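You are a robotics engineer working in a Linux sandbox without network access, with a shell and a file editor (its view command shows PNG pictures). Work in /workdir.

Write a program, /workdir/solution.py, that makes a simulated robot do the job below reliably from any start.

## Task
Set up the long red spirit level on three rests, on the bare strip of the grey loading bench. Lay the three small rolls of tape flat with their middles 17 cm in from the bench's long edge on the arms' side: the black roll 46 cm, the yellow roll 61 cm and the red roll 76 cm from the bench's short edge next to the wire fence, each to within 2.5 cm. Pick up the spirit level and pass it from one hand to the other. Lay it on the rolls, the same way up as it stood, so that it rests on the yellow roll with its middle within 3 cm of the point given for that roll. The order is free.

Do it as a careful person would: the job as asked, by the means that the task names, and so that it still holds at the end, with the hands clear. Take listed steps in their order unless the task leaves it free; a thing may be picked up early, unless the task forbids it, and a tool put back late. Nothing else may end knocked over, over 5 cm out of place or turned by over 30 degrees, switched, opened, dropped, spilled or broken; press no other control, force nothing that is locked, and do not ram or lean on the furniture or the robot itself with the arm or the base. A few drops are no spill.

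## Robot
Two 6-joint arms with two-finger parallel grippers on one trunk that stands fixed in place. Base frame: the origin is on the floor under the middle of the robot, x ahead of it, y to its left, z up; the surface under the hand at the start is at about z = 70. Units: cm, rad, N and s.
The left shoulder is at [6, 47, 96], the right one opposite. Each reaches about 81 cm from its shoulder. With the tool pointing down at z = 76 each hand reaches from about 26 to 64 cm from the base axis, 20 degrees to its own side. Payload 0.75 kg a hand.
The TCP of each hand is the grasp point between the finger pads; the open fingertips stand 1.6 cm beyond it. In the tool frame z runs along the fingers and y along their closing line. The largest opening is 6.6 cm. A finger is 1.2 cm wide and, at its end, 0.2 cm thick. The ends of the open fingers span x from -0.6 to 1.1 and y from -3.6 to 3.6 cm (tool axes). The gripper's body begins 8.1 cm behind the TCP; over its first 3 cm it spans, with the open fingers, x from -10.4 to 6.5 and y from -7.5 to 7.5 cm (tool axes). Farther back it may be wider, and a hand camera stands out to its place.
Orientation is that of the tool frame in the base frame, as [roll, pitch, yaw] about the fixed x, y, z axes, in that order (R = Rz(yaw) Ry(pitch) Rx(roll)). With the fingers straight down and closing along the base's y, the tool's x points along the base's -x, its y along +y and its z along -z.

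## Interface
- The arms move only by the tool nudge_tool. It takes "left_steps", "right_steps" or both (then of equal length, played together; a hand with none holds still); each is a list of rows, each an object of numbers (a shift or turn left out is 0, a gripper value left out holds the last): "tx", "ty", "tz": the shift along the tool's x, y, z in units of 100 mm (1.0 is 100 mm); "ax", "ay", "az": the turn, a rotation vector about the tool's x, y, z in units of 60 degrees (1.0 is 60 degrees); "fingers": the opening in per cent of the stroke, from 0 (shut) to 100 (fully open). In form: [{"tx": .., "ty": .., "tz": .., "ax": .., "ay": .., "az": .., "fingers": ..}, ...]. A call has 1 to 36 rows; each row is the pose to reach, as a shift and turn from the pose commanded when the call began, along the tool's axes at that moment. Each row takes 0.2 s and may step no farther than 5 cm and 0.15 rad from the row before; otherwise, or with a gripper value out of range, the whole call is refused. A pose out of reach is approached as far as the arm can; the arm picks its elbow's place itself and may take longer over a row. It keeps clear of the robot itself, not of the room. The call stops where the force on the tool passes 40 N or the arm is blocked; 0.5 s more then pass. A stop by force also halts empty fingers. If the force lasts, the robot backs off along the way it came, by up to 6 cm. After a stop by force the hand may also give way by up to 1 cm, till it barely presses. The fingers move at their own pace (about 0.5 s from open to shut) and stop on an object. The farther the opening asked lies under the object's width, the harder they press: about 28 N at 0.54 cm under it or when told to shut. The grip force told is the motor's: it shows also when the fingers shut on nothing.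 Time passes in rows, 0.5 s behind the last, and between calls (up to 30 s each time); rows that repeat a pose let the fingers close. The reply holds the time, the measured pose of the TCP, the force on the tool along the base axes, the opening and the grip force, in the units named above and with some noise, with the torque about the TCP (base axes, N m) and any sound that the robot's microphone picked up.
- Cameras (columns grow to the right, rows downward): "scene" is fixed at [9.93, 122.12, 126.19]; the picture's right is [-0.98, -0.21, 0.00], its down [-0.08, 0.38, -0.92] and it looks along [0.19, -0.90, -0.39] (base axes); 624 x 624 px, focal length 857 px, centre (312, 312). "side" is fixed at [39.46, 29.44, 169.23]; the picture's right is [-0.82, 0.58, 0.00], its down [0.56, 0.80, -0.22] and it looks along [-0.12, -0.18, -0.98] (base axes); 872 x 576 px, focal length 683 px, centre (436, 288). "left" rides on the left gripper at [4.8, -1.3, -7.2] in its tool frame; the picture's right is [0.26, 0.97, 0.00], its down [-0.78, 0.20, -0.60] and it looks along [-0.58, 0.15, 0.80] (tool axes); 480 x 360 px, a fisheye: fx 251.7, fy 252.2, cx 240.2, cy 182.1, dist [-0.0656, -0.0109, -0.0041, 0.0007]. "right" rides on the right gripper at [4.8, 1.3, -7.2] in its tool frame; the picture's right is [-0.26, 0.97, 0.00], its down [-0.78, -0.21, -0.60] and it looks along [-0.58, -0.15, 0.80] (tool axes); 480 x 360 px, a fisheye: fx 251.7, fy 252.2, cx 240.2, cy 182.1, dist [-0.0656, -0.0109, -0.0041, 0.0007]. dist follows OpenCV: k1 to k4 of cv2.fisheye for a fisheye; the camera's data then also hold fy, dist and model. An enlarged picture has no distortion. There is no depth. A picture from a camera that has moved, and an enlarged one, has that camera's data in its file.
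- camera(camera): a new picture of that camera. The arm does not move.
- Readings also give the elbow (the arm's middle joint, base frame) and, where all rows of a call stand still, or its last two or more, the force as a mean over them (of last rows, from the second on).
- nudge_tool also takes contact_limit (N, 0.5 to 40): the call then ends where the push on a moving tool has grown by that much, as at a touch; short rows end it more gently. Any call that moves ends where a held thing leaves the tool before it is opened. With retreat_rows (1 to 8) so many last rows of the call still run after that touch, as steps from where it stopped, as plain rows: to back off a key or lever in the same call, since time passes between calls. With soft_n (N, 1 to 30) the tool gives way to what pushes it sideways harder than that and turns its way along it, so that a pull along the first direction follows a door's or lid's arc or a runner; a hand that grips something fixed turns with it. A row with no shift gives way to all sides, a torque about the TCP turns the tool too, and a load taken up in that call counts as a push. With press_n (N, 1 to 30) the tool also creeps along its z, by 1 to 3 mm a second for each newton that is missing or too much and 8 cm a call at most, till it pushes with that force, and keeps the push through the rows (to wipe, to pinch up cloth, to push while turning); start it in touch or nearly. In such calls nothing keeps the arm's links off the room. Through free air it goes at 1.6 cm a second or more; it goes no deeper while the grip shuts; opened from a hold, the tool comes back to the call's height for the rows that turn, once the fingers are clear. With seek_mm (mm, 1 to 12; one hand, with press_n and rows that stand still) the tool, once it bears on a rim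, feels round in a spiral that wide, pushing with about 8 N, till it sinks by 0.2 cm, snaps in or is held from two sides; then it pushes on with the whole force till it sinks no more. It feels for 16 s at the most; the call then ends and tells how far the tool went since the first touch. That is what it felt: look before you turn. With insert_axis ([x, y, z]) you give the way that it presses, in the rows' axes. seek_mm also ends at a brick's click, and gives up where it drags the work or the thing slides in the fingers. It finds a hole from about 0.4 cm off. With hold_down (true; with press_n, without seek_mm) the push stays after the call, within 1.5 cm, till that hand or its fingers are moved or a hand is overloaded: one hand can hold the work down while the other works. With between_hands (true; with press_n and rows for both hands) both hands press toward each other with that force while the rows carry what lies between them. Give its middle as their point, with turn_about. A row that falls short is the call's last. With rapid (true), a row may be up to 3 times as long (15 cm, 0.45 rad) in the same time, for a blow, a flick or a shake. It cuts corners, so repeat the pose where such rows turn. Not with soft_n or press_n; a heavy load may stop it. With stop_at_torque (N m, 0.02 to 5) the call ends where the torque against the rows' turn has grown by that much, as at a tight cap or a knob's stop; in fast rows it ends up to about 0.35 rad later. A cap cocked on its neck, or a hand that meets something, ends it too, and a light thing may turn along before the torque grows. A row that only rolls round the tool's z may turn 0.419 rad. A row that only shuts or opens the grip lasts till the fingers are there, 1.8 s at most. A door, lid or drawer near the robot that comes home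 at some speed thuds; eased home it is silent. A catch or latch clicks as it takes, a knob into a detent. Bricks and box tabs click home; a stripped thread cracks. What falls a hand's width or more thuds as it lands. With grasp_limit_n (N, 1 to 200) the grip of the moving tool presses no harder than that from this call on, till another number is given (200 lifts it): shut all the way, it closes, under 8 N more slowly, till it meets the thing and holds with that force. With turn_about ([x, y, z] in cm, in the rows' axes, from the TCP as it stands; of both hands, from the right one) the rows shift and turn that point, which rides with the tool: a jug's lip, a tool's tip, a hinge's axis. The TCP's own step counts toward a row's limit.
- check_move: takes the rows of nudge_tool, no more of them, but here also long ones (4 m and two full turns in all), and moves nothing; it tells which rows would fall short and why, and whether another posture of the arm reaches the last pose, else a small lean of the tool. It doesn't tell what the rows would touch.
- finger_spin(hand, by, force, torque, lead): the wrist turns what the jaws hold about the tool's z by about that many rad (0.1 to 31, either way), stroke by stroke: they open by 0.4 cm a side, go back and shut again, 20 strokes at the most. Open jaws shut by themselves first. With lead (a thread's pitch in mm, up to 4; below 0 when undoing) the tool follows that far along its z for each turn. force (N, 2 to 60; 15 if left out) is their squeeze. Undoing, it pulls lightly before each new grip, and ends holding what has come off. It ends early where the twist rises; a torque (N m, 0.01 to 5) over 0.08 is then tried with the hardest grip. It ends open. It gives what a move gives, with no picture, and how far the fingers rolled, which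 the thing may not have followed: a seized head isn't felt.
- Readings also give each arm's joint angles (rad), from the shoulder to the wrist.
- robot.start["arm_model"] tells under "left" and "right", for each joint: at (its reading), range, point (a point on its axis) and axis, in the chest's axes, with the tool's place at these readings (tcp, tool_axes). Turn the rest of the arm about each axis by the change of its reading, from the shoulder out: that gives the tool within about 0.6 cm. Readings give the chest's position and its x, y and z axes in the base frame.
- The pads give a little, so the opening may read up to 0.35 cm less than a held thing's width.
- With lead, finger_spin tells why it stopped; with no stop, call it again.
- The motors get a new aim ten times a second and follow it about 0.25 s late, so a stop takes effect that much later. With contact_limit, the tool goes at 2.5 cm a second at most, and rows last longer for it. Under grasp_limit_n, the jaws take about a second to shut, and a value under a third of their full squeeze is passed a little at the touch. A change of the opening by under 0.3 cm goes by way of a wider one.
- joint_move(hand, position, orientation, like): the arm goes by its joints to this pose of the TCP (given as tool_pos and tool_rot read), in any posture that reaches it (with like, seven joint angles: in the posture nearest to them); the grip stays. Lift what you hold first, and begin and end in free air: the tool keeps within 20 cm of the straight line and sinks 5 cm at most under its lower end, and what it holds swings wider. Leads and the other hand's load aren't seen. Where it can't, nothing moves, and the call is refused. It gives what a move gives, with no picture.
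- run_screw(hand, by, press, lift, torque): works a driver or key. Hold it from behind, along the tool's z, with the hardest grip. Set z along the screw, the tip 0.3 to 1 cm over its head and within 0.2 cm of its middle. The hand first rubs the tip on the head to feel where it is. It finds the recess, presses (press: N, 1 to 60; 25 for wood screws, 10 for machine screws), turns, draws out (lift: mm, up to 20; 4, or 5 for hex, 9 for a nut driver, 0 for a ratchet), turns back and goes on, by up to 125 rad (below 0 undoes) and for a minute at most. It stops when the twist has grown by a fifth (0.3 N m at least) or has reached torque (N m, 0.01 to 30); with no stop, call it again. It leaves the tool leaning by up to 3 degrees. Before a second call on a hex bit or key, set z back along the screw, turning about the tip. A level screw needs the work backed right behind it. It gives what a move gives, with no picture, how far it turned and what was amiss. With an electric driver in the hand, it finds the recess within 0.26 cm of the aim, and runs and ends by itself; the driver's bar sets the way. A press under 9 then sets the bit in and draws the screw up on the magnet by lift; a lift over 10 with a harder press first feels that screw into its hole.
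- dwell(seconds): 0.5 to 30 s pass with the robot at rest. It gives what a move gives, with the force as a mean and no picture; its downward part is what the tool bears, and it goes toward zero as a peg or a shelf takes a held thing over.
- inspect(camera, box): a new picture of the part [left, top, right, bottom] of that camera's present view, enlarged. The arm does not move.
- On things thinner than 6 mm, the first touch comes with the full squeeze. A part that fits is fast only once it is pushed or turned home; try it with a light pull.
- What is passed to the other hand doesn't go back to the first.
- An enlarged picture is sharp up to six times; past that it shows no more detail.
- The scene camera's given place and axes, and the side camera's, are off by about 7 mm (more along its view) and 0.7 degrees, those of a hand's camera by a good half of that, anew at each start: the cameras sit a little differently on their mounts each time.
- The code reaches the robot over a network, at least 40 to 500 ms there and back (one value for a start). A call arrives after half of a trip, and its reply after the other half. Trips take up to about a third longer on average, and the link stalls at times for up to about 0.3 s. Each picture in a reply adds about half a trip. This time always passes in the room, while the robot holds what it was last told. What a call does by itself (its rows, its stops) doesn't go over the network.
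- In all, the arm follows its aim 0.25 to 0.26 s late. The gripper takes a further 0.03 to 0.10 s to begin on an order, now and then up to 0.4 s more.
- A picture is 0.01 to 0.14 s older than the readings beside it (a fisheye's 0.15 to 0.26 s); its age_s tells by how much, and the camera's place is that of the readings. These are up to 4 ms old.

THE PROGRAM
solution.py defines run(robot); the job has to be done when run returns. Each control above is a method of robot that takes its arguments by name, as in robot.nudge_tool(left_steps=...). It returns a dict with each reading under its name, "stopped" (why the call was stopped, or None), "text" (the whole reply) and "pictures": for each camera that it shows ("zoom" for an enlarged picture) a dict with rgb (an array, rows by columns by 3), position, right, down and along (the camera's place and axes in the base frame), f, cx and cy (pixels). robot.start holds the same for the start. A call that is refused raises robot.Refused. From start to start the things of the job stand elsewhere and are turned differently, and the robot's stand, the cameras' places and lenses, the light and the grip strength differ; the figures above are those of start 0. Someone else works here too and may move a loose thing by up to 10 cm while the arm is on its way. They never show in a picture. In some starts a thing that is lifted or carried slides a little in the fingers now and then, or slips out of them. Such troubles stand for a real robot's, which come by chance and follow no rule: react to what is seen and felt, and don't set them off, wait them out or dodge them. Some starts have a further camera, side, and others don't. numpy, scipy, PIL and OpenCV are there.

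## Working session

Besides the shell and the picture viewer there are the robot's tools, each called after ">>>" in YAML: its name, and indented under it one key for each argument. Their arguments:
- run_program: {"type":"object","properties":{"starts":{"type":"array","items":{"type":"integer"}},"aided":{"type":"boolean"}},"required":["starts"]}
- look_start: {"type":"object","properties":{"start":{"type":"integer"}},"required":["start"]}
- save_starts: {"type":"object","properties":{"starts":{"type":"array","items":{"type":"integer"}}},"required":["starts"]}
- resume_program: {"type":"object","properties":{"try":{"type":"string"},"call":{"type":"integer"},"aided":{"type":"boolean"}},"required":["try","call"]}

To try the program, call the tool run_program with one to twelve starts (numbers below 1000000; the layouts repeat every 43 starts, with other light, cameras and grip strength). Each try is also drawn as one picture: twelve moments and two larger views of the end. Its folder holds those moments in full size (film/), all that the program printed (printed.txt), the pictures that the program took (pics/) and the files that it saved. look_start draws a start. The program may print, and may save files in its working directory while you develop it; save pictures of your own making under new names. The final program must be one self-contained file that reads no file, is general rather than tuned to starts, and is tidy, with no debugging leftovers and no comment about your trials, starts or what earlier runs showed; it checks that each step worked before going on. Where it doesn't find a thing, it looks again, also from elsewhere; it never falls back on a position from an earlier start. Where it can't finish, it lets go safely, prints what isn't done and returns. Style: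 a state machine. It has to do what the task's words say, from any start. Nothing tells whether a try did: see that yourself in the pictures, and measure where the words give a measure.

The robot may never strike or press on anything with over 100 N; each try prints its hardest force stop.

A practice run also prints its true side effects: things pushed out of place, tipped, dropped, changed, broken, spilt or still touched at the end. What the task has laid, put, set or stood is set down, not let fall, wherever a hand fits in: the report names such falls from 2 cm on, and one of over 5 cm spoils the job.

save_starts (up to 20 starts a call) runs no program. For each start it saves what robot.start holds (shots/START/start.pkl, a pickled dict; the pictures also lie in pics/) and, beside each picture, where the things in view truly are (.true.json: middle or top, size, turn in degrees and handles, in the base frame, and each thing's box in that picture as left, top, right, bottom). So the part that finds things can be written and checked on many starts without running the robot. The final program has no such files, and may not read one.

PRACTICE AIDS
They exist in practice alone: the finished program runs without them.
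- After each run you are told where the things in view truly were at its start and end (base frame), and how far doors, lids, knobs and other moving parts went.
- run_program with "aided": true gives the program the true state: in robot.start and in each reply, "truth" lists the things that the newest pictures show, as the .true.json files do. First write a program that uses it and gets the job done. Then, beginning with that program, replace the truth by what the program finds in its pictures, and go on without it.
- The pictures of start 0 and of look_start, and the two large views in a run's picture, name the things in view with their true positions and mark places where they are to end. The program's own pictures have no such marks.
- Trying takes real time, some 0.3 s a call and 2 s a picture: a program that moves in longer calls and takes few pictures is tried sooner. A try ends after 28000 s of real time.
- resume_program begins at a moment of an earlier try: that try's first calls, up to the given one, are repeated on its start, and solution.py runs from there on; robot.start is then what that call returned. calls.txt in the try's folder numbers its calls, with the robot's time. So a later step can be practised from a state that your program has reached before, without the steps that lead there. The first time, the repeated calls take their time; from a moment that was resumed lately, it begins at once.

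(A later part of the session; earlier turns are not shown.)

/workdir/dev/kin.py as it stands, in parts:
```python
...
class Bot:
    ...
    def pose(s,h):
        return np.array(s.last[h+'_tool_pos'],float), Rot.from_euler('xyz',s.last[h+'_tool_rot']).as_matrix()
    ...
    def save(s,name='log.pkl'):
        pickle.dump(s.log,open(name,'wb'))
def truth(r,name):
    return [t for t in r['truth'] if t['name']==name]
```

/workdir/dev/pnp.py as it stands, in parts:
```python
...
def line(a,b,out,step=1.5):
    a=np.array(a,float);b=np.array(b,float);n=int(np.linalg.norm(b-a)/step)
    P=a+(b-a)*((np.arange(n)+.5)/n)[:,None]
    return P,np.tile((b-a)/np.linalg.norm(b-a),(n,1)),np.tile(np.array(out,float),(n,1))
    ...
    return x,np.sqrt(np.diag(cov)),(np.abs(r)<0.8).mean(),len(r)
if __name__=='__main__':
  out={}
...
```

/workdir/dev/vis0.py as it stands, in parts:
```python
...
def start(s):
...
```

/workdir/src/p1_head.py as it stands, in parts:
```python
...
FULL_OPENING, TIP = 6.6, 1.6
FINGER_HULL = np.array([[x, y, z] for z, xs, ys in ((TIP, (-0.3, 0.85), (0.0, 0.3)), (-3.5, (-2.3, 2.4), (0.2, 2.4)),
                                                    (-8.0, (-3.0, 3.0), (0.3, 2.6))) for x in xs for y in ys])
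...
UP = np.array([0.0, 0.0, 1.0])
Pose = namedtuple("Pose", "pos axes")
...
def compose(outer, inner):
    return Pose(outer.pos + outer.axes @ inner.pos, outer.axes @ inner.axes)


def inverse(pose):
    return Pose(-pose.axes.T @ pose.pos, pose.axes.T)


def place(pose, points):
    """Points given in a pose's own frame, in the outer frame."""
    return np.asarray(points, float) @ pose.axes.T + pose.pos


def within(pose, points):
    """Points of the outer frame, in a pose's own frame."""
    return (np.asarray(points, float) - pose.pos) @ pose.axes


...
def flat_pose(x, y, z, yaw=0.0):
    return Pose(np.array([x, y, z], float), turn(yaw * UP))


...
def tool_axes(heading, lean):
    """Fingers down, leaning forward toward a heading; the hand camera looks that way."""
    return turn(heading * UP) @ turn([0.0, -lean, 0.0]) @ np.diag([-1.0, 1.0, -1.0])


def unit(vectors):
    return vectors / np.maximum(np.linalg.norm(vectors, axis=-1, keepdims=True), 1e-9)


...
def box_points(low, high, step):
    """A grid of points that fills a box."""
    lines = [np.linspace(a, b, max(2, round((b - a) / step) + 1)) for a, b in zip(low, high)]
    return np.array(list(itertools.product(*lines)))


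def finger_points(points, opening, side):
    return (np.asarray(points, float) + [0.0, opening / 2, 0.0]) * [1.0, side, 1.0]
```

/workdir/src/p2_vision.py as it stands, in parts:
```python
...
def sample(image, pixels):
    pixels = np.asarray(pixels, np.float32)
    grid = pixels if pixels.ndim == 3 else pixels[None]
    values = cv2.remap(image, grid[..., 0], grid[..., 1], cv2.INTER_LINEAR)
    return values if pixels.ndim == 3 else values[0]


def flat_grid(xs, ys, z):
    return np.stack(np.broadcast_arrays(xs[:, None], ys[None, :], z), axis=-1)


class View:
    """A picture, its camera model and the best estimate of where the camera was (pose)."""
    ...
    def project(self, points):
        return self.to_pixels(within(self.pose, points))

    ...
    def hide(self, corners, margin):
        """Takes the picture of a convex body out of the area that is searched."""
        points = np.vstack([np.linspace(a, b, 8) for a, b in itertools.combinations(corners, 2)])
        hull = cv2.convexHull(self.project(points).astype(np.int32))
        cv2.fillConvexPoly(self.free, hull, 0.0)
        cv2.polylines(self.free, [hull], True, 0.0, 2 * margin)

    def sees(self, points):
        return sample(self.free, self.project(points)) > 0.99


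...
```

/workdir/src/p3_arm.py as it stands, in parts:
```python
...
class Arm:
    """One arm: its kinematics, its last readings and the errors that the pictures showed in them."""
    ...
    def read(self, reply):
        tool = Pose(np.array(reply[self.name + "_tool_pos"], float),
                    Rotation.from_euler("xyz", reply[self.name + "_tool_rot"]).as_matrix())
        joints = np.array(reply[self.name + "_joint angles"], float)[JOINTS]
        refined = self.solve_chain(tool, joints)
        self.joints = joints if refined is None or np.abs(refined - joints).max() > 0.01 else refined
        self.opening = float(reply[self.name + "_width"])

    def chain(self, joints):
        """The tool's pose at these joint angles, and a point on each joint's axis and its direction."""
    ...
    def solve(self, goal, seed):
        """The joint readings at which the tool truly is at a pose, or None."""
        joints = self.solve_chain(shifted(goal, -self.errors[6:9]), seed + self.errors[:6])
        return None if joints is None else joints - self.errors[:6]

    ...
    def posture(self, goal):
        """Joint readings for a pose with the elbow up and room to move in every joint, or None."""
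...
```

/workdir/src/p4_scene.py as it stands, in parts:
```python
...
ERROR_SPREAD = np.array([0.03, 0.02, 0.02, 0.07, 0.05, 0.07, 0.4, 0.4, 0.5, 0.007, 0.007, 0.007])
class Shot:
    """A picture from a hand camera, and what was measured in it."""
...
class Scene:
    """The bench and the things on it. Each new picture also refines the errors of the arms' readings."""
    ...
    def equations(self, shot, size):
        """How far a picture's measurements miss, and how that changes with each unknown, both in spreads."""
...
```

View /workdir/runs/006_start4/film.png

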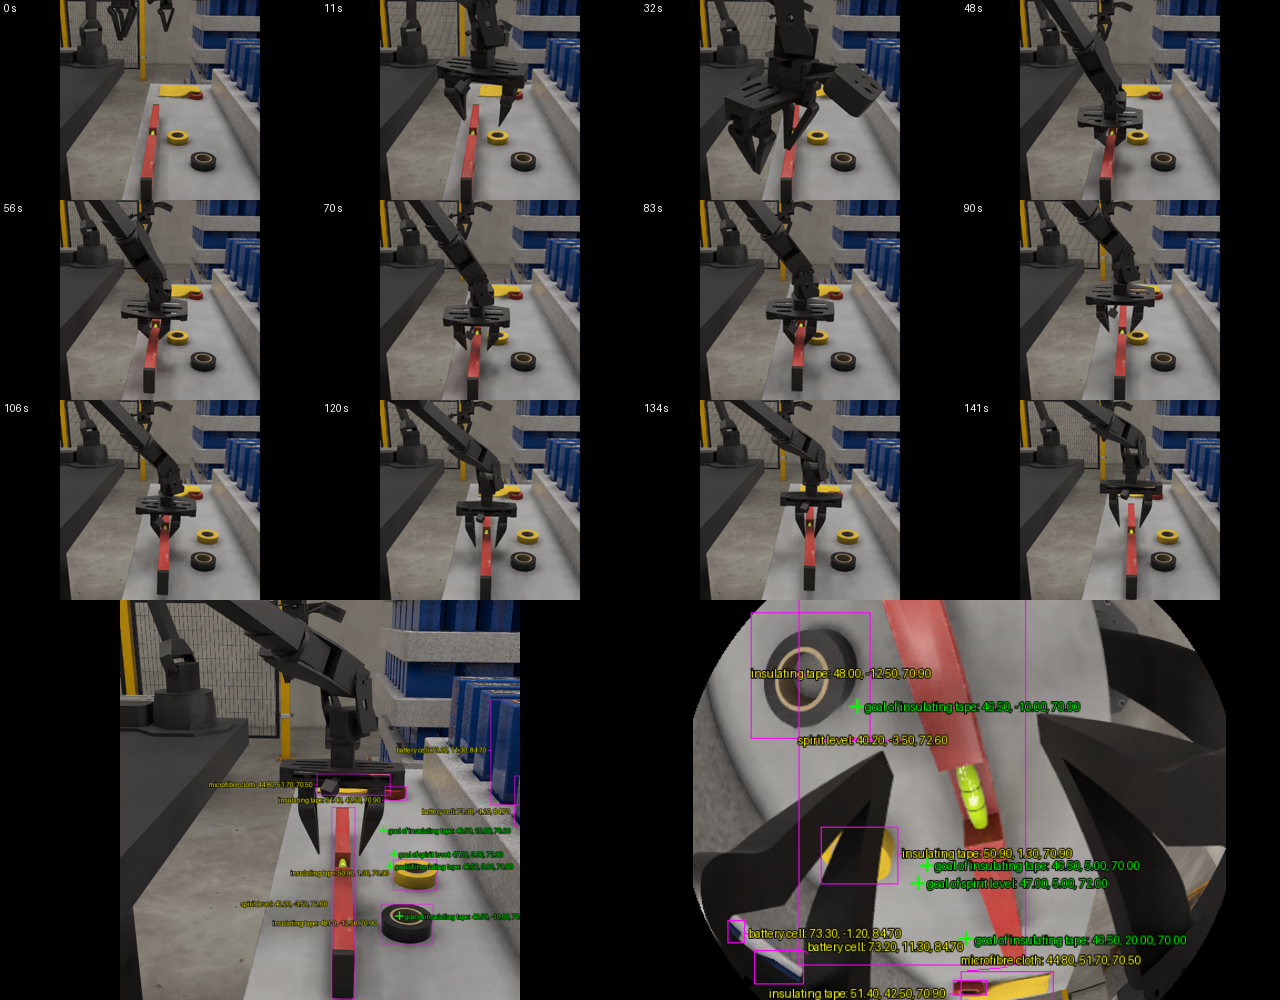

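```bash
cd /workdir && cat > dev/lay.py <<'E'
import sys; sys.path.insert(0,'dev')
from vis0 import *
L=[]
for s in range(60):
    d=start(s); xc,yc,_=truth(d,'loading bench bare strip')[0]['top']
    r=sorted([t['centre'][:2] for t in truth(d,'insulating tape')],key=lambda p:p[1]); lv=truth(d,'spirit level')[0]
    cl=truth(d,'microfibre cloth')
    L.append(dict(s=s,xc=xc,yc=yc,rolls=r,level=lv['centre'],yaw=lv['yaw'],cloth=cl[0]['centre'] if cl else None))
    if s<46: print(s,xc,yc,'| rel edge/yc:',[(round(a-xc+14.5,1),round(b-yc,1)) for a,b in r],'L',round(lv['centre'][0]-xc+14.5,1),round(lv['centre'][1]-yc,1),lv['yaw'])
json.dump(L,open('dev/layouts.json','w'))
E
python3 dev/lay.py; cat dev/kin.py | head -40; python3 - <<'E'
import pickle
d=pickle.load(open('/workdir/shots/0/start.pkl','rb'))
print(d['arm_model']['left']); print(d['text'][:1500])
E
```

```text
0 44.5 5.0 | rel edge/yc: [(19.1, -22.2), (18.7, -1.7), (5.0, 36.7)] L 9.6 -7.3 90.0
1 39.5 0.0 | rel edge/yc: [(13.1, -12.9), (13.5, -0.2), (12.8, 34.6)] L 2.0 -4.3 90.0
2 49.5 0.0 | rel edge/yc: [(21.4, -32.3), (13.2, -2.7), (12.8, 20.8)] L 1.5 -3.6 90.0
3 44.5 5.0 | rel edge/yc: [(10.2, -32.7), (11.0, -2.7), (13.3, 22.5)] L 1.2 13.8 90.0
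4 44.5 5.0 | rel edge/yc: [(18.0, -17.5), (12.1, -4.7), (21.4, 37.5)] L 5.1 -9.6 90.0
5 49.5 0.0 | rel edge/yc: [(12.6, -23.8), (9.3, -3.8), (12.2, 29.3)] L 2.5 -10.2 90.0
6 49.5 5.0 | rel edge/yc: [(12.6, -22.6), (16.6, 3.0), (15.7, 31.6)] L 1.7 -13.1 90.0
7 49.5 0.0 | rel edge/yc: [(22.8, -20.9), (17.5, -11.5), (6.3, 33.8)] L 3.1 2.5 90.0
8 39.5 0.0 | rel edge/yc: [(24.2, -19.7), (19.0, -5.2), (25.3, 23.8)] L 2.9 -2.4 90.0
9 44.5 -5.0 | rel edge/yc: [(3.4, -29.4), (19.8, -18.3), (15.3, 22.8)] L 1.0 0.2 90.0
10 49.5 0.0 | rel edge/yc: [(7.8, -21.7), (15.6, -11.9), (8.1, 21.0)] L 1.5 2.9 90.0
11 44.5 0.0 | rel edge/yc: [(19.0, -25.4), (18.7, 3.8), (6.3, 28.6)] L 4.0 -6.2 90.0
12 49.5 -5.0 | rel edge/yc: [(11.0, -33.3), (12.9, -11.0), (20.5, 28.0)] L 5.1 -2.0 90.0
13 44.5 5.0 | rel edge/yc: [(20.6, -32.7), (20.4, -7.1), (13.3, 20.0)] L 4.7 1.9 90.0
14 44.5 -5.0 | rel edge/yc: [(3.3, -30.7), (9.8, -2.0), (12.6, 12.3)] L 3.1 -1.9 90.0
15 44.5 0.0 | rel edge/yc: [(5.5, -21.6), (10.9, -5.9), (15.4, 24.6)] L 3.4 9.8 90.0
16 39.5 0.0 | rel edge/yc: [(12.7, -35.2), (17.2, -13.0), (12.6, 13.8)] L 4.4 3.8 90.0
17 44.5 0.0 | rel edge/yc: [(11.2, -31.3), (13.4, -7.9), (16.4, 23.0)] L 3.1 -9.1 90.0
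18 44.5 0.0 | rel edge/yc: [(15.5, -18.6), (15.3, 4.2), (12.3, 33.6)] L 3.5 6.7 90.0
19 39.5 0.0 | rel edge/yc: [(23.3, -35.8), (23.3, -7.4), (23.2, 21.7)] L 4.5 -1.0 90.0
20 44.5 0.0 | rel edge/yc: [(20.0, -24.1), (11.7, -0.8), (24.6, 21.8)] L 5.1 -5.8 90.0
21 49.5 5.0 | rel edge/yc: [(13.9, -24.8), (10.3, -13.5), (21.1, 32.0)] L 3.7 -4.3 90.0
22 44.5 5.0 | rel edge/yc: [(21.8, -21.8), (10.0, -1.8), (5.5, 23.9)] L 3.8 -10.8 90.0
23 44.5 5.0 | rel edge/yc: [(13.4, -30.7), (13.3, -16.9), (21.8, 15.9)] L 5.8 2.5 90.0
24 39.5 5.0 | rel edge/yc: [(5.0, -32.3), (16.7, -7.5), (9.2, 32.9)] L 2.2 6.6 90.0
25 49.5 5.0 | rel edge/yc: [(15.5, -20.1), (19.0, -10.6), (24.5, 21.5)] L 3.5 10.0 90.0
26 49.5 0.0 | rel edge/yc: [(14.6, -22.7), (18.7, -6.0), (11.5, 13.0)] L 4.1 4.6 90.0
27 39.5 5.0 | rel edge/yc: [(10.0, -19.9), (11.6, -6.4), (9.9, 23.9)] L 2.8 4.0 90.0
28 49.5 -5.0 | rel edge/yc: [(9.4, -32.7), (11.0, -20.8), (15.9, 21.8)] L 2.1 2.7 90.0
29 39.5 5.0 | rel edge/yc: [(23.8, -35.8), (19.0, -15.0), (22.0, 21.1)] L 3.1 7.6 90.0
30 49.5 -5.0 | rel edge/yc: [(19.6, -25.8), (17.9, -7.3), (19.0, 36.8)] L 2.1 4.4 90.0
31 49.5 -5.0 | rel edge/yc: [(10.1, -31.6), (17.6, -7.1), (21.4, 30.3)] L 3.2 -3.4 90.0
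32 44.5 0.0 | rel edge/yc: [(6.9, -25.6), (25.0, -11.8), (22.1, 22.9)] L 3.4 9.5 90.0
33 39.5 0.0 | rel edge/yc: [(12.1, -32.1), (13.6, -10.6), (9.2, 33.3)] L 2.2 6.8 90.0
34 39.5 0.0 | rel edge/yc: [(13.9, -25.9), (9.2, -9.4), (13.8, 30.7)] L 0.9 -7.9 90.0
35 44.5 0.0 | rel edge/yc: [(10.0, -22.4), (10.3, -11.4), (23.6, 27.1)] L 1.7 -7.7 90.0
36 44.5 0.0 | rel edge/yc: [(14.7, -21.8), (18.0, -9.4), (7.7, 17.6)] L 2.3 -10.6 90.0
37 49.5 0.0 | rel edge/yc: [(20.7, -21.3), (15.0, -13.0), (9.5, 28.8)] L 5.7 -3.4 90.0
38 39.5 0.0 | rel edge/yc: [(19.5, -19.4), (10.3, 6.4), (18.7, 28.3)] L 3.0 6.5 90.0
39 39.5 -5.0 | rel edge/yc: [(10.8, -28.2), (16.5, -12.6), (18.0, 30.2)] L 6.4 4.1 90.0
40 39.5 -5.0 | rel edge/yc: [(25.1, -32.8), (9.7, -14.4), (11.9, 30.5)] L 1.4 -14.0 90.0
41 44.5 -5.0 | rel edge/yc: [(12.0, -37.4), (18.6, -13.3), (14.6, 25.7)] L 10.0 -8.7 90.0
42 44.5 0.0 | rel edge/yc: [(20.5, -28.3), (19.7, -5.8), (22.9, 34.6)] L 3.1 3.5 90.0
43 44.5 5.0 | rel edge/yc: [(19.1, -22.2), (18.7, -1.7), (5.0, 36.7)] L 9.6 -7.3 90.0
44 39.5 0.0 | rel edge/yc: [(13.1, -12.9), (13.5, -0.2), (12.8, 34.6)] L 2.0 -4.3 90.0
45 49.5 0.0 | rel edge/yc: [(21.4, -32.3), (13.2, -2.7), (12.8, 20.8)] L 1.5 -3.6 90.0
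import math, pickle, time
import numpy as np, cv2
from scipy.spatial.transform import Rotation as Rot

def rotvec(v):
    return cv2.Rodrigues(np.asarray(v,float))[0]
def logrot(R):
    return Rot.from_matrix(R).as_rotvec()
def tool_axes(heading, lean):
    return rotvec([0,0,heading]) @ rotvec([0,-lean,0]) @ np.diag([-1.,1,-1])
J6=[0,1,3,4,5,6]
class Chain:
    def __init__(s,start,h):
        m=start['arm_model'][h]; c=np.array(start['chest position'])
        s.at=np.array(m['at'])[J6]; s.range=np.array(m['range'])[J6]
        s.point=np.array(m['point'])[J6]+np.array([0,0,96.]); ax=np.array(m['axis'])[J6]; s.axis=ax/np.linalg.norm(ax,axis=1)[:,None]
        s.tcp=np.array(m['tcp'])+np.array([0,0,96.]); u,_,v=np.linalg.svd(np.array(m['tool_axes']).T); s.R=u@v
    def fk(s,q,jac=False):
        R=np.eye(3); t=np.zeros(3); P=[];A=[]
        for i in range(6):
            P.append(R@s.point[i]+t); A.append(R@s.axis[i])
            Ri=rotvec(s.axis[i]*(q[i]-s.at[i]))
            t=t+R@(s.point[i]-Ri@s.point[i]); R=R@Ri
        p=R@s.tcp+t
        if not jac: return p,R@s.R
        A=np.array(A);P=np.array(P)
        return p,R@s.R,np.vstack([np.cross(A,p-P).T,A.T]),P
    def ik(s,p,R,q):
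        q=np.array(q,float)
        for _ in range(40):
            p0,R0,J,_=s.fk(q,True)
            e=np.r_[p-p0,20*logrot(R@R0.T)]; J=J*np.array([1,1,1,20,20,20])[:,None]
            if np.linalg.norm(e)<2e-3: return q,True
            d=np.linalg.solve(J.T@J+0.5*np.eye(6),J.T@e); d*=min(1,0.4/np.abs(d).max())
            q=np.clip(q+d,s.range[:,0],s.range[:,1])
        return q,False
class Bot:
    def __init__(s, robot):
        s.r=robot; s.last=robot.start; s.log=[('start',None,robot.start,None)]
        s.ch={h:Chain(robot.start,h) for h in ('left','right')}
{'at': [0.48607, 0.24504, 0.0, 1.67813, -0.0014, 1.22854, 0.48363], 'range': [[-3.05433, 3.05433], [-1.81514, 1.22173], [0.0, 0.0], [0.03491, 3.10669], [-3.05433, 3.05433], [-1.8326, 2.19911], [-3.05433, 3.05433]], 'point': [[6.0, 47.0, -4.8], [6.0, 47.0, 0.0], [6.0, 47.0, 0.0], [17.54, 40.9, 27.66], [34.14, 32.13, 20.76], [42.44, 27.75, 17.31], [42.35, 27.81, 6.83]], 'axis': [[0.0, 0.0, -1.0], [0.4672, 0.8841, 0.0], [0.0, 0.0, 0.0], [0.4672, 0.8841, 0.0], [-0.8298, 0.4385, 0.3451], [0.4677, 0.8839, 0.0013], [0.0083, -0.0059, 0.9999]], 'slides': [False, False, False, False, False, False, False], 'tcp': [42.28, 27.86, -2.66], 'tool_axes': [[-1.0, 0.0021, 0.0075], [0.0021, 1.0, 0.0059], [-0.0075, 0.0059, -1.0]]}
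t: 0.0
left_tool_pos: [42.27, 27.85, 93.33]
left_tool_rot: [3.136, -0.007, 3.14]
left_wrist_force: [0.0, 0.0, 0.4]
left_wrist_torque: [0.03, -0.03, -0.02]
left_width: 6.6
left_gripper_force: 0.1
left_joint angles: [0.487, 0.244, 0.0, 1.679, -0.002, 1.229, 0.483]
left_elbow: [17.46, 40.76, 123.7]
right_tool_pos: [40.6, -9.7, 94.66]
right_tool_rot: [-3.131, -0.009, -3.14]
right_wrist_force: [0.5, 0.2, 0.1]
right_wrist_torque: [-0.01, -0.02, -0.03]
right_width: 6.61
right_gripper_force: 0.1
right_joint angles: [0.824, 0.578, 0.0, 1.103, 0.0, 1.477, 0.82]
right_elbow: [20.36, -31.3, 117.9]
chest position: [0.01, -0.0, 96.01]
chest axes: [[1.0, 0.0, 0.0], [0.0, 1.0, 0.0], [0.0, 0.0, 1.0]]
```

```bash
cd /workdir && cat > dev/ov.py <<'E'
import sys,pickle,json; sys.path.insert(0,'dev')
exec(open('src/p1_head.py').read()+open('src/p2_vision.py').read()+open('src/p3_arm.py').read())
from PIL import Image
np.set_printoptions(linewidth=200,suppress=True,precision=2)
BOX=(([-3.0,-7.5,-11.5],[3.0,7.5,-8.1]),([-12,-2.8,-15],[-3,2.8,-8.1]),([3,-3,-11],[6.5,3,-6]),([-3.5,-3.5,-23],[3.5,3.5,-11.5]))
tiles=[]
for run in ('006_start4','006_start20'):
    log=pickle.load(open(f'runs/{run}/log.pkl','rb')); st=log[0][2]
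    last=None; prev=None
    for i,(n,k,r) in enumerate(log):
        if 'left_tool_pos' in r: last=r
        t=[x['centre'] for x in r.get('truth',[]) if x['name']=='insulating tape']
        if t and 'right_tool_pos' in last:
            for p in t:
                if prev is not None and min(np.linalg.norm(np.array(p)-q) for q in prev)>0.3: print(run,i,n,'roll now',p,'tcp',last['right_tool_pos'],last['left_tool_pos'])
            prev=(prev or [])+t
        if 'scene' in r['pictures'] and len(tiles)<(3 if run=='006_start4' else 6):
            p=dict(r['pictures']['scene']); p['rgb']=cv2.imdecode(p['rgb'],1); v=View(p); im=cv2.resize(p['rgb'],None,fx=2,fy=2)
            tool=Pose(np.array(last['right_tool_pos']),Rotation.from_euler('xyz',last['right_tool_rot']).as_matrix())
            for lo,hi in BOX:
                c=np.array(list(itertools.product(*zip(lo,hi))),float); u=(v.project(place(tool,c))*2+1).astype(int)
                for a,b in itertools.combinations(range(8),2):
                    if (c[a]!=c[b]).sum()==1: cv2.line(im,tuple(u[a].tolist()),tuple(u[b].tolist()),(0,255,0),1)
            u=(v.project(place(tool,[[0,0,TIP]]))*2+1).astype(int)[0]; cv2.circle(im,tuple(u.tolist()),3,(0,255,255),-1)
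            u=(v.project(place(tool,[[0,0,-9]]))*2+1).astype(int)[0]
            x0=int(np.clip(u[0]-280,0,1248-560)); y0=int(np.clip(u[1]-280,0,1248-560)); tiles.append(im[y0:y0+560,x0:x0+560])
    print(run,[ (r['right_gripper_force']) for n,k,r in log if 'right_width' in r and r['right_width']<2.4][:3])
Image.fromarray(np.vstack([np.hstack(tiles[:3]),np.hstack(tiles[3:6])])).save('my/ov.png')
E
python3 dev/ov.py
```

```text
006_start4 49 nudge_tool roll now [50.9, 1.3, 70.9] tcp [37.25, -3.95, 72.82] [29.47, 41.77, 95.82]
006_start4 [33.2, 33.0, 32.8]
006_start20 50 nudge_tool roll now [42.4, -0.7, 70.9] tcp [38.56, -5.35, 73.07] [29.32, 42.26, 96.07]
006_start20 55 nudge_tool roll now [43.1, -0.4, 71.0] tcp [40.13, -4.73, 74.9] [29.32, 42.26, 96.09]
006_start20 57 nudge_tool roll now [44.0, -0.4, 70.9] tcp [39.24, -5.89, 78.39] [29.32, 42.26, 96.09]
006_start20 63 nudge_tool roll now [44.5, -0.4, 70.9] tcp [40.25, -6.66, 75.12] [29.32, 42.26, 96.11]
006_start20 67 nudge_tool roll now [45.0, -0.3, 71.0] tcp [41.25, -5.48, 75.41] [29.32, 42.25, 96.12]
006_start20 69 nudge_tool roll now [46.0, -0.2, 70.9] tcp [40.64, -6.3, 78.88] [29.32, 42.25, 96.12]
006_start20 [33.3, 32.9, 33.1]
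```

View /workdir/my/ov.png

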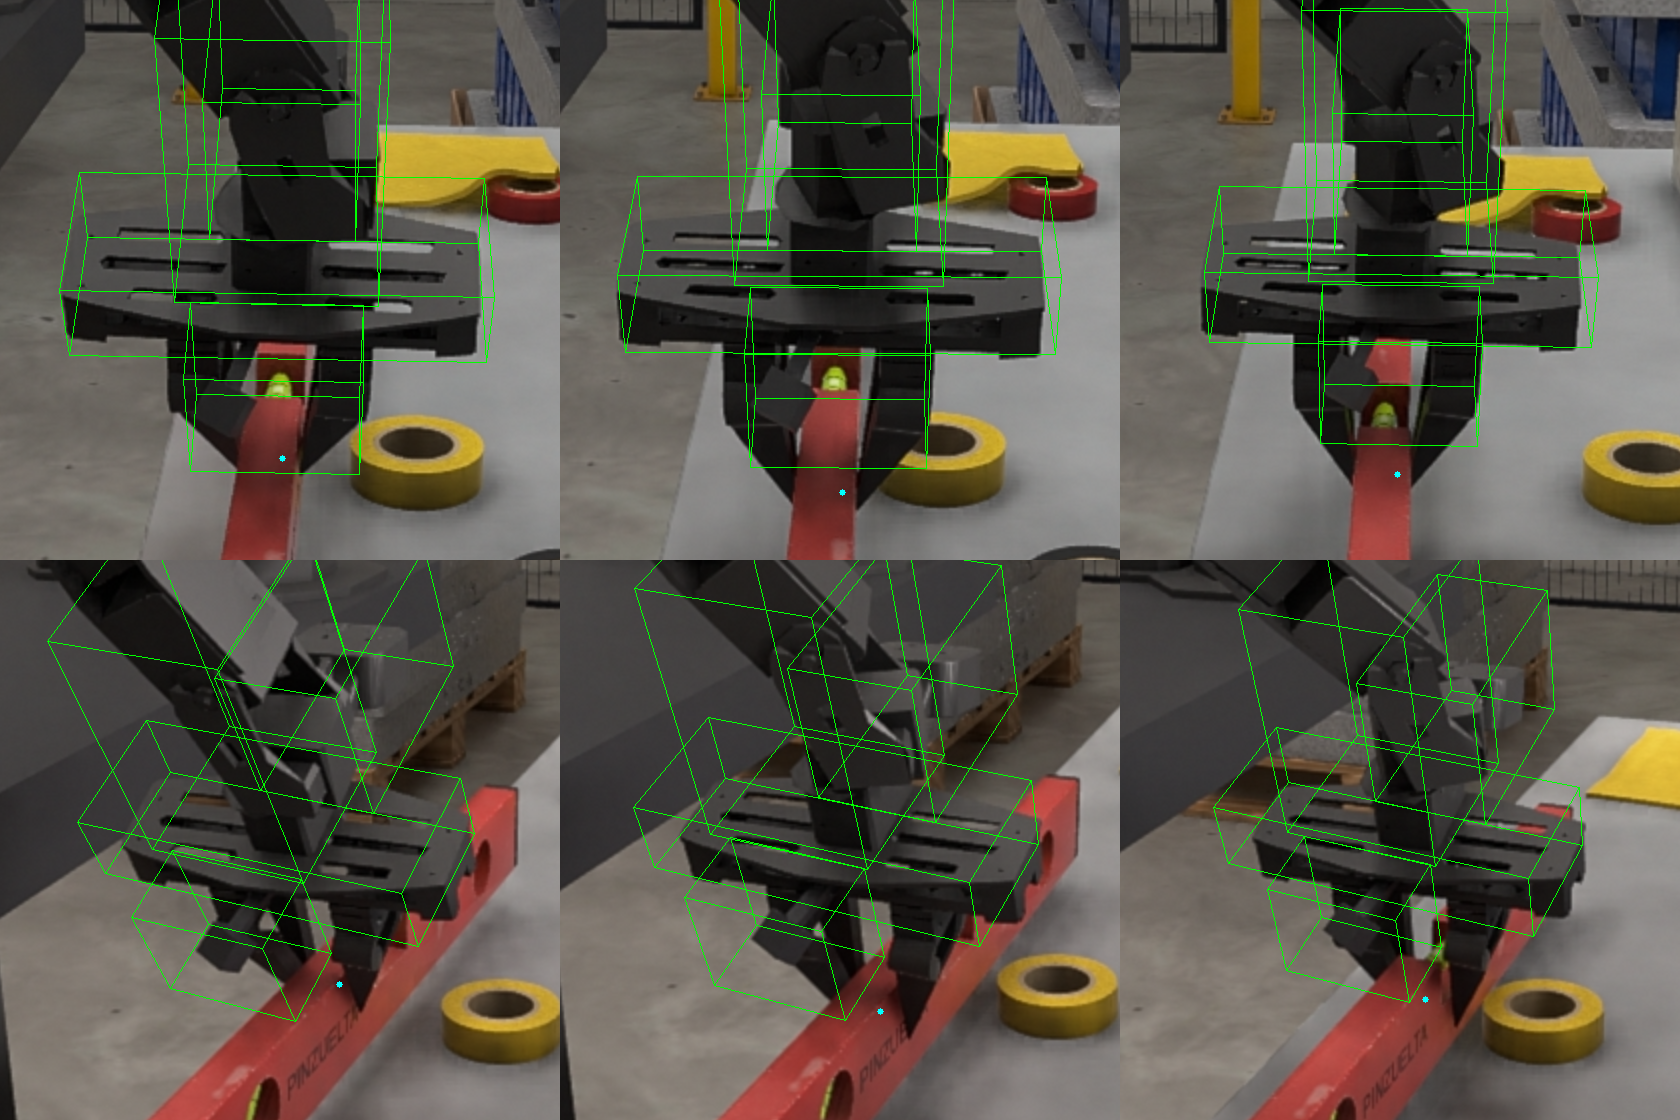

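```bash
cd /workdir && cat > dev/ov2.py <<'E'
import sys; sys.path.insert(0,'dev')
from vis0 import start, truth
exec(open('src/p1_head.py').read()+open('src/p2_vision.py').read())
from PIL import Image
tiles=[]
for s in (0,2,3,4,5,6):
    d=start(s); xc,yc,_=truth(d,'loading bench bare strip')[0]['top']; e=xc-14.5
    p=d['pictures']['scene']; v=View(p); im=p['rgb'].copy()
    for x,z,c in ((0,70,(0,255,0)),(30,70,(0,255,0)),(30,80.5,(255,0,255)),(34.5,95.5,(255,255,0))):
        for u in v.project(np.array([[e+x,y,z] for y in np.arange(yc-61,yc+61.1,2)])).astype(int): cv2.circle(im,tuple(u.tolist()),1,c,-1)
    tiles.append(im)
Image.fromarray(np.vstack([np.hstack(tiles[:3]),np.hstack(tiles[3:6])])).save('my/ov2.png')
print(truth(d,'battery cell')[:2])
E
python3 dev/ov2.py
```

```text
[{'name': 'battery cell', 'centre': [78.2, 23.7, 84.7], 'size': [7.2, 17.4, 20.7], 'yaw': 90.0, 'tilt': 0, 'foot_top_z': [74.4, 95.1], 'box': [142, 266, 223, 381]}, {'name': 'battery cell', 'centre': [78.2, 11.3, 84.7], 'size': [7.2, 17.4, 20.7], 'yaw': 90.0, 'tilt': 0, 'foot_top_z': [74.4, 95.1], 'box': [54, 243, 162, 375]}]
```

View /workdir/my/ov2.png

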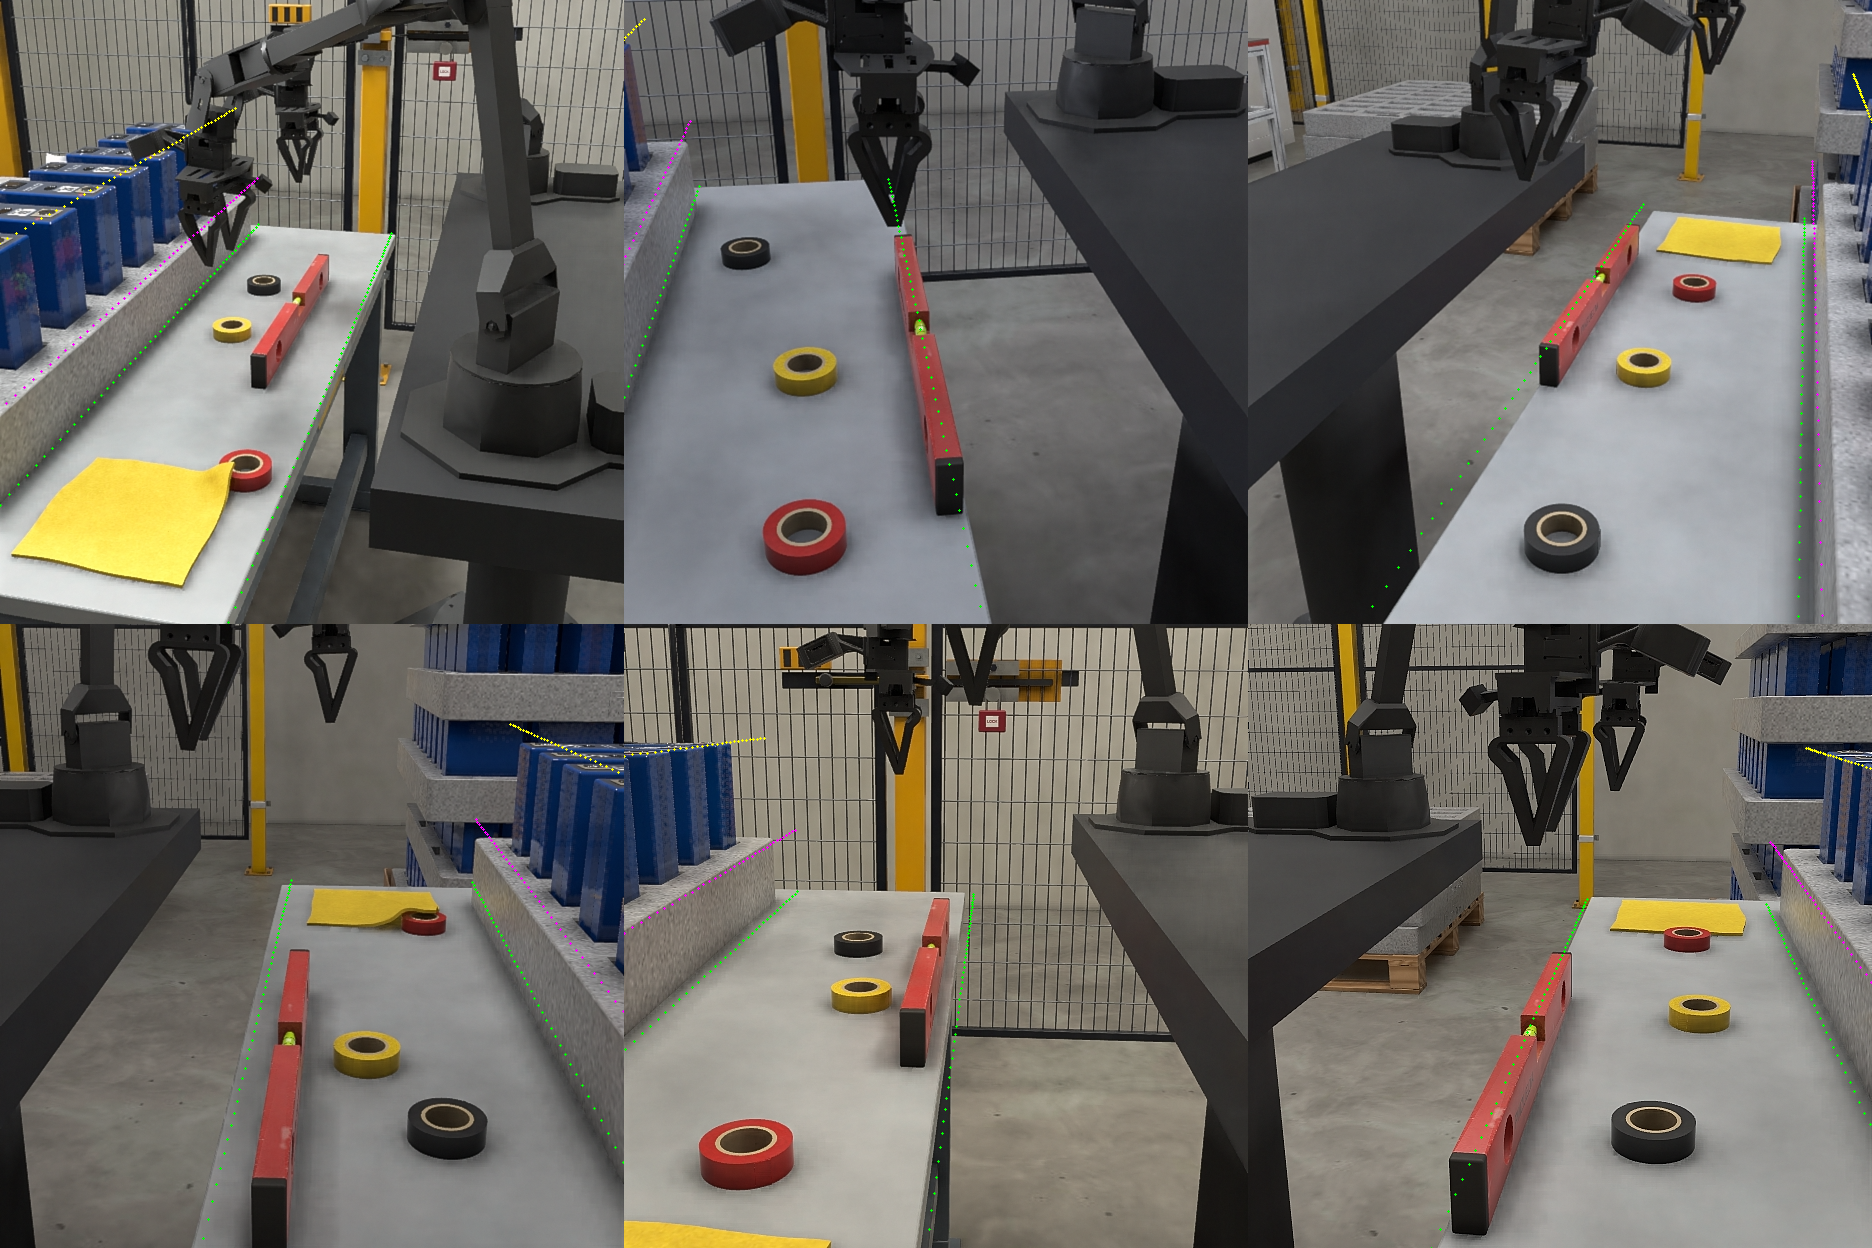

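```bash
cd /workdir && cat > dev/cov.py <<'E'
import sys; sys.path.insert(0,'dev')
from vis0 import start, truth
exec(open('src/p1_head.py').read()+open('src/p2_vision.py').read()+open('src/p3_arm.py').read())
np.set_printoptions(linewidth=200,suppress=True,precision=2)
d=start(0); arms={n:Arm(d,n) for n in('left','right')}; V={}
for n,a in arms.items():
    v=View(d['pictures'][n]); t=a.tool
    for s in(-1,1): v.hide(place(t,finger_points(FINGER_HULL,6.6,s)),6)
    V[n]=(v,compose(inverse(t),v.read))
xs,ys=np.arange(28,61,2.),np.arange(-44,46,2.)
ang=np.arange(12)*math.pi/6; ring=np.c_[2.8*np.cos(ang),2.8*np.sin(ang),0*ang]
G=flat_grid(xs,ys,71.9).reshape(-1,3)
def cover(n,P):
    v,m=V[n]; v.pose=compose(P,m)
    s=sample(v.free,v.project(G[:,None]+ring[None])).mean(axis=1)>0.8
    return s&(np.linalg.norm(G-v.pose.pos,axis=1)<42)
def edges(n,P):
    v,m=V[n]; v.pose=compose(P,m); out=[]
    for e in(25,35):
        pts=np.array([[e,y,70] for y in np.arange(-60,60.)]); out.append(int((v.sees(pts)&(np.linalg.norm(pts-v.pose.pos,axis=1)<50)).sum()))
    for e,y in((25,-56),(35,-66)):
        pts=np.array([[e+x,y,70] for x in np.arange(1,29.)]); out.append(int((v.sees(pts)&(np.linalg.norm(pts-v.pose.pos,axis=1)<50)).sum()))
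    return out
def pair(x,y,z,h,l):
    return {'right':Pose(np.array([x,-y,z],float),tool_axes(h,l)),'left':Pose(np.array([x,y,z],float),tool_axes(-h,l))}
if __name__=='__main__':
    C=[]
    for x,y,z,h,l in itertools.product((28,34,40),(16,26,36,44),(86,92),(-1.0,-0.5,0,0.5,1.0,1.4),(-0.4,-0.2,0,0.2)):
        p=pair(x,y,z,h,l)
        if arms['right'].posture(p['right']) is None: continue
        C.append(((x,y,z,h,l),sum(cover(n,p[n]).astype(int) for n in p),edges('right',p['right'])))
    tot=0*C[0][1]; short=0
    for k in range(5):
        sc=lambda c:np.sum(1-0.4**(tot+c[1]))/len(G)+0.12*(1-0.5**(short+min(c[2][2:])/20))+0.0005*min(c[2][:2])
        b=max(C,key=sc); tot=tot+b[1]; short+=min(b[2][2:])/20; print(b[0],b[2],(tot>0).mean(),(tot>1).mean())
    for S in ([(34,14,92,0,-0.2),(38,25,88,1.3,0.2),(35,40,88,-0.5,-0.1)],):
        tot=sum(cover(n,pair(*s)[n]).astype(int) for s in S for n in arms); print('\n'.join(''.join(map(str,r)) for r in tot.reshape(len(xs),-1)))
E
python3 dev/cov.py
```

```text
(40, 16, 92, 0.5, -0.4) [69, 45, 0, 0] 0.6431372549019608 0.01437908496732026
(34, 16, 92, 1.4, -0.4) [15, 60, 0, 0] 0.9228758169934641 0.43137254901960786
(34, 36, 92, 0.5, 0) [35, 40, 27, 22] 0.9503267973856209 0.7124183006535948
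(40, 16, 92, 0, -0.4) [62, 71, 0, 0] 0.9594771241830066 0.8666666666666667
(34, 44, 92, 0.5, 0) [35, 32, 22, 21] 0.9986928104575163 0.8875816993464052
122211111112222111222222222111222211111112221
122221111112222112222222222211222211111122221
122222111122222122222222222221222221111222221
122222210122222122222222222222222221112222221
111111111122222222210000112222222221111111111
111111111222223322000000001223322222111111111
111100112223222221112222211222222322211001111
110000022223222221112222211222222322220000111
110000112233222222111222111222222332211000011
110001111233322222111222111222223332111100011
100001111223322222111222111222223322111100001
100001111222311222111121111222113222111100001
100001112222111122111121111221111222111100001
000001112221111112111101112111111122211100000
000001122221111111211101111111111122211100000
000001111221111111111000101111111122111100000
000001111111111111100000001111111111111100000
```

```bash
cd /workdir && cat > dev/cov2.py <<'E'
import sys,json,types; sys.path.insert(0,'dev')
exec(open('dev/cov.py').read().split("if __name__")[0]+open('src/p4_scene.py').read())
L=json.load(open('dev/layouts.json'))[:43:4]
body=types.SimpleNamespace(arms=[arms['left'],arms['right']],left=arms['left'],right=arms['right'])
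HB=np.vstack([box_points(*b,3) for b in (([-3.0,-7.5,-11.5],[3.0,7.5,-8.1]),([-12,-2.8,-15],[-3,2.8,-8.1]),([3,-3,-11],[6.5,3,-6]),([-3.5,-3.5,-23],[3.5,3.5,-11.5]))])
def info(n,P,q,l):
    a=arms[n]; v,m=V[n]; v.pose=compose(P,m); sc=Scene(body); e=l['xc']-14.5; sc.bench=flat_pose(e,l['yc']-61,70); sc.marks=[np.array(r) for r in l['rolls']]
    a.joints=q; v.read=v.pose; s=Shot(a,v)
    for i,r in enumerate(sc.marks):
        c=np.r_[r,71.9]; lv=l['level']; t=(lv[0]+1.1-v.pose.pos[0])/(c[0]-2.5-v.pose.pos[0]); hit=v.pose.pos+t*(c-[2.5,0,0]-v.pose.pos)
        if 0<t<1 and hit[2]<75.2 and abs(hit[1]-lv[1])<22.5: continue
        if v.sees(c+ring).mean()>0.8 and np.linalg.norm(c-v.pose.pos)<45: s.marks[i]=within(v.pose,np.r_[r,70])
    for k,pts in enumerate((place(sc.bench,[[0,y,0] for y in range(1,121) if abs(y+l['yc']-61-l['level'][1])>22.5 or v.pose.pos[0]<l['level'][0]-1]),place(sc.bench,[[x,0,0] for x in range(1,29)]))):
        ok=v.sees(pts)&(np.linalg.norm(pts-v.pose.pos,axis=1)<50)
        if ok.sum()>=12: s.edges[k]=unit(within(v.pose,pts[ok]))
    N=np.zeros((33,33))
    for m_,J in sc.equations(s,33): N+=J.T@J
    return N
def targets(l):
    rows=[]; e=l['xc']-14.5
    for k,(n,y) in enumerate((('right',-15),('right',0),('left',0),('left',15))):
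        a=arms[n]; g=np.array([e+17,l['yc']+y,72]); P=Pose(g,tool_axes(-a.side*0.7,0.5)); q=a.solve(P,a.zero)
        if q is None: continue
        t,pts,h=a.chain(q); f=12*body.arms.index(a); J=np.zeros((6,33)); J[:3,f:f+6]=np.cross(h,g-pts).T; J[:3,f+6:f+9]=np.eye(3); J[3:,f:f+6]=12*h.T
        J[0,24]=J[1,25]=-1; J[:3,26]=-np.cross(UP,g-[e,l['yc']-61,70]); rows.append(J)
    return np.vstack(rows)
T=[targets(l) for l in L]; prior=np.diag(1/np.r_[ERROR_SPREAD,ERROR_SPREAD,20,20,0.1,np.full(6,20.)]**2)
def cand(c):
    p=pair(*c); q={n:arms[n].posture(p[n]) for n in p}
    if any(v is None for v in q.values()): return
    H=place(p['left'],HB)
    if H[:,1].min()<4 or H[:,0].max()>52 or H[:,0].min()<18 or H[:,1].max()>56: return
    return (c,sum(cover(n,p[n]).astype(int) for n in p),np.array([sum(info(n,p[n],q[n],l) for n in p) for l in L]))
C=[x for x in map(cand,itertools.product((28,34,39),(14,22,32,42),(85,92),(-1.2,-0.6,0,0.6,1.3),(-0.4,-0.2,0,0.25))) if x]
print(len(C))
def ev(S):
    N=prior+sum(c[2] for c in S); Cv=np.linalg.inv(N); tot=sum(c[1] for c in S)
    sd=np.mean([np.sqrt(np.diag(t@c@t.T)).reshape(-1,6).mean(axis=0) for t,c in zip(T,Cv)],axis=0)
    return np.linalg.norm(sd)+1.5*np.mean(0.35**tot),sd,tot
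for n in (3,4,5):
    S=[]
    for k in range(n): S.append(min(C,key=lambda c:ev(S+[c])[0]))
    for it in range(2):
        for k in range(n): S[k]=min(C,key=lambda c:ev(S[:k]+[c]+S[k+1:])[0])
    e,sd,tot=ev(S); print([c[0] for c in S],e,sd,(tot>0).mean(),(tot>1).mean())
    if n==4: print('\n'.join(''.join(map(str,r)) for r in tot.reshape(len(xs),-1)))
E
time python3 dev/cov2.py
```

```text
388
[(28, 42, 85, 0.6, 0), (34, 14, 92, 0, 0.25), (39, 14, 92, -1.2, -0.4)] 1.2342182389162675 [0.32 0.56 0.41 0.1  0.13 0.17] 0.8797385620915033 0.5437908496732026
[(39, 22, 85, -0.6, 0.25), (34, 14, 92, 0, 0.25), (39, 14, 92, -1.2, -0.4), (39, 32, 92, -1.2, -0.4)] 0.9407994461512293 [0.23 0.48 0.35 0.09 0.1  0.15] 0.9647058823529412 0.6888888888888889
111112333211110111111121111111011112333211111
112223333322111111111121111111111223333322211
334444444433331111111121111111133223333444322
234444444443332221111121111122233344444444432
233344444443332222233343332222233344444443332
233334444444332222333343333222233444444433332
133334444444432223333343333332234444444433331
133333444444442333333443333333344444444333331
123333333444443222333444333222544444333433321
123222222344333332232343222233334443222223321
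102222222333233233111222111332333343222222211
112222222122223322012222210223322221222222211
112222211022222322012222210223222220112222211
111221111112222232112222211232222211111222111
111211110112222222112222211222222211011111111
111111110012222211102222202112222210011111111
111111100001122111101222102111221100001111111
[(28, 22, 85, 0.6, 0.25), (34, 14, 92, 0, -0.2), (39, 14, 92, 0.6, 0.25), (28, 42, 85, 0.6, 0), (39, 22, 92, 1.3, -0.4)] 0.7180816035681592 [0.19 0.41 0.31 0.09 0.1  0.13] 0.9908496732026144 0.9019607843137255
real	0m18.589s
user	0m18.661s
sys	0m0.104s
```

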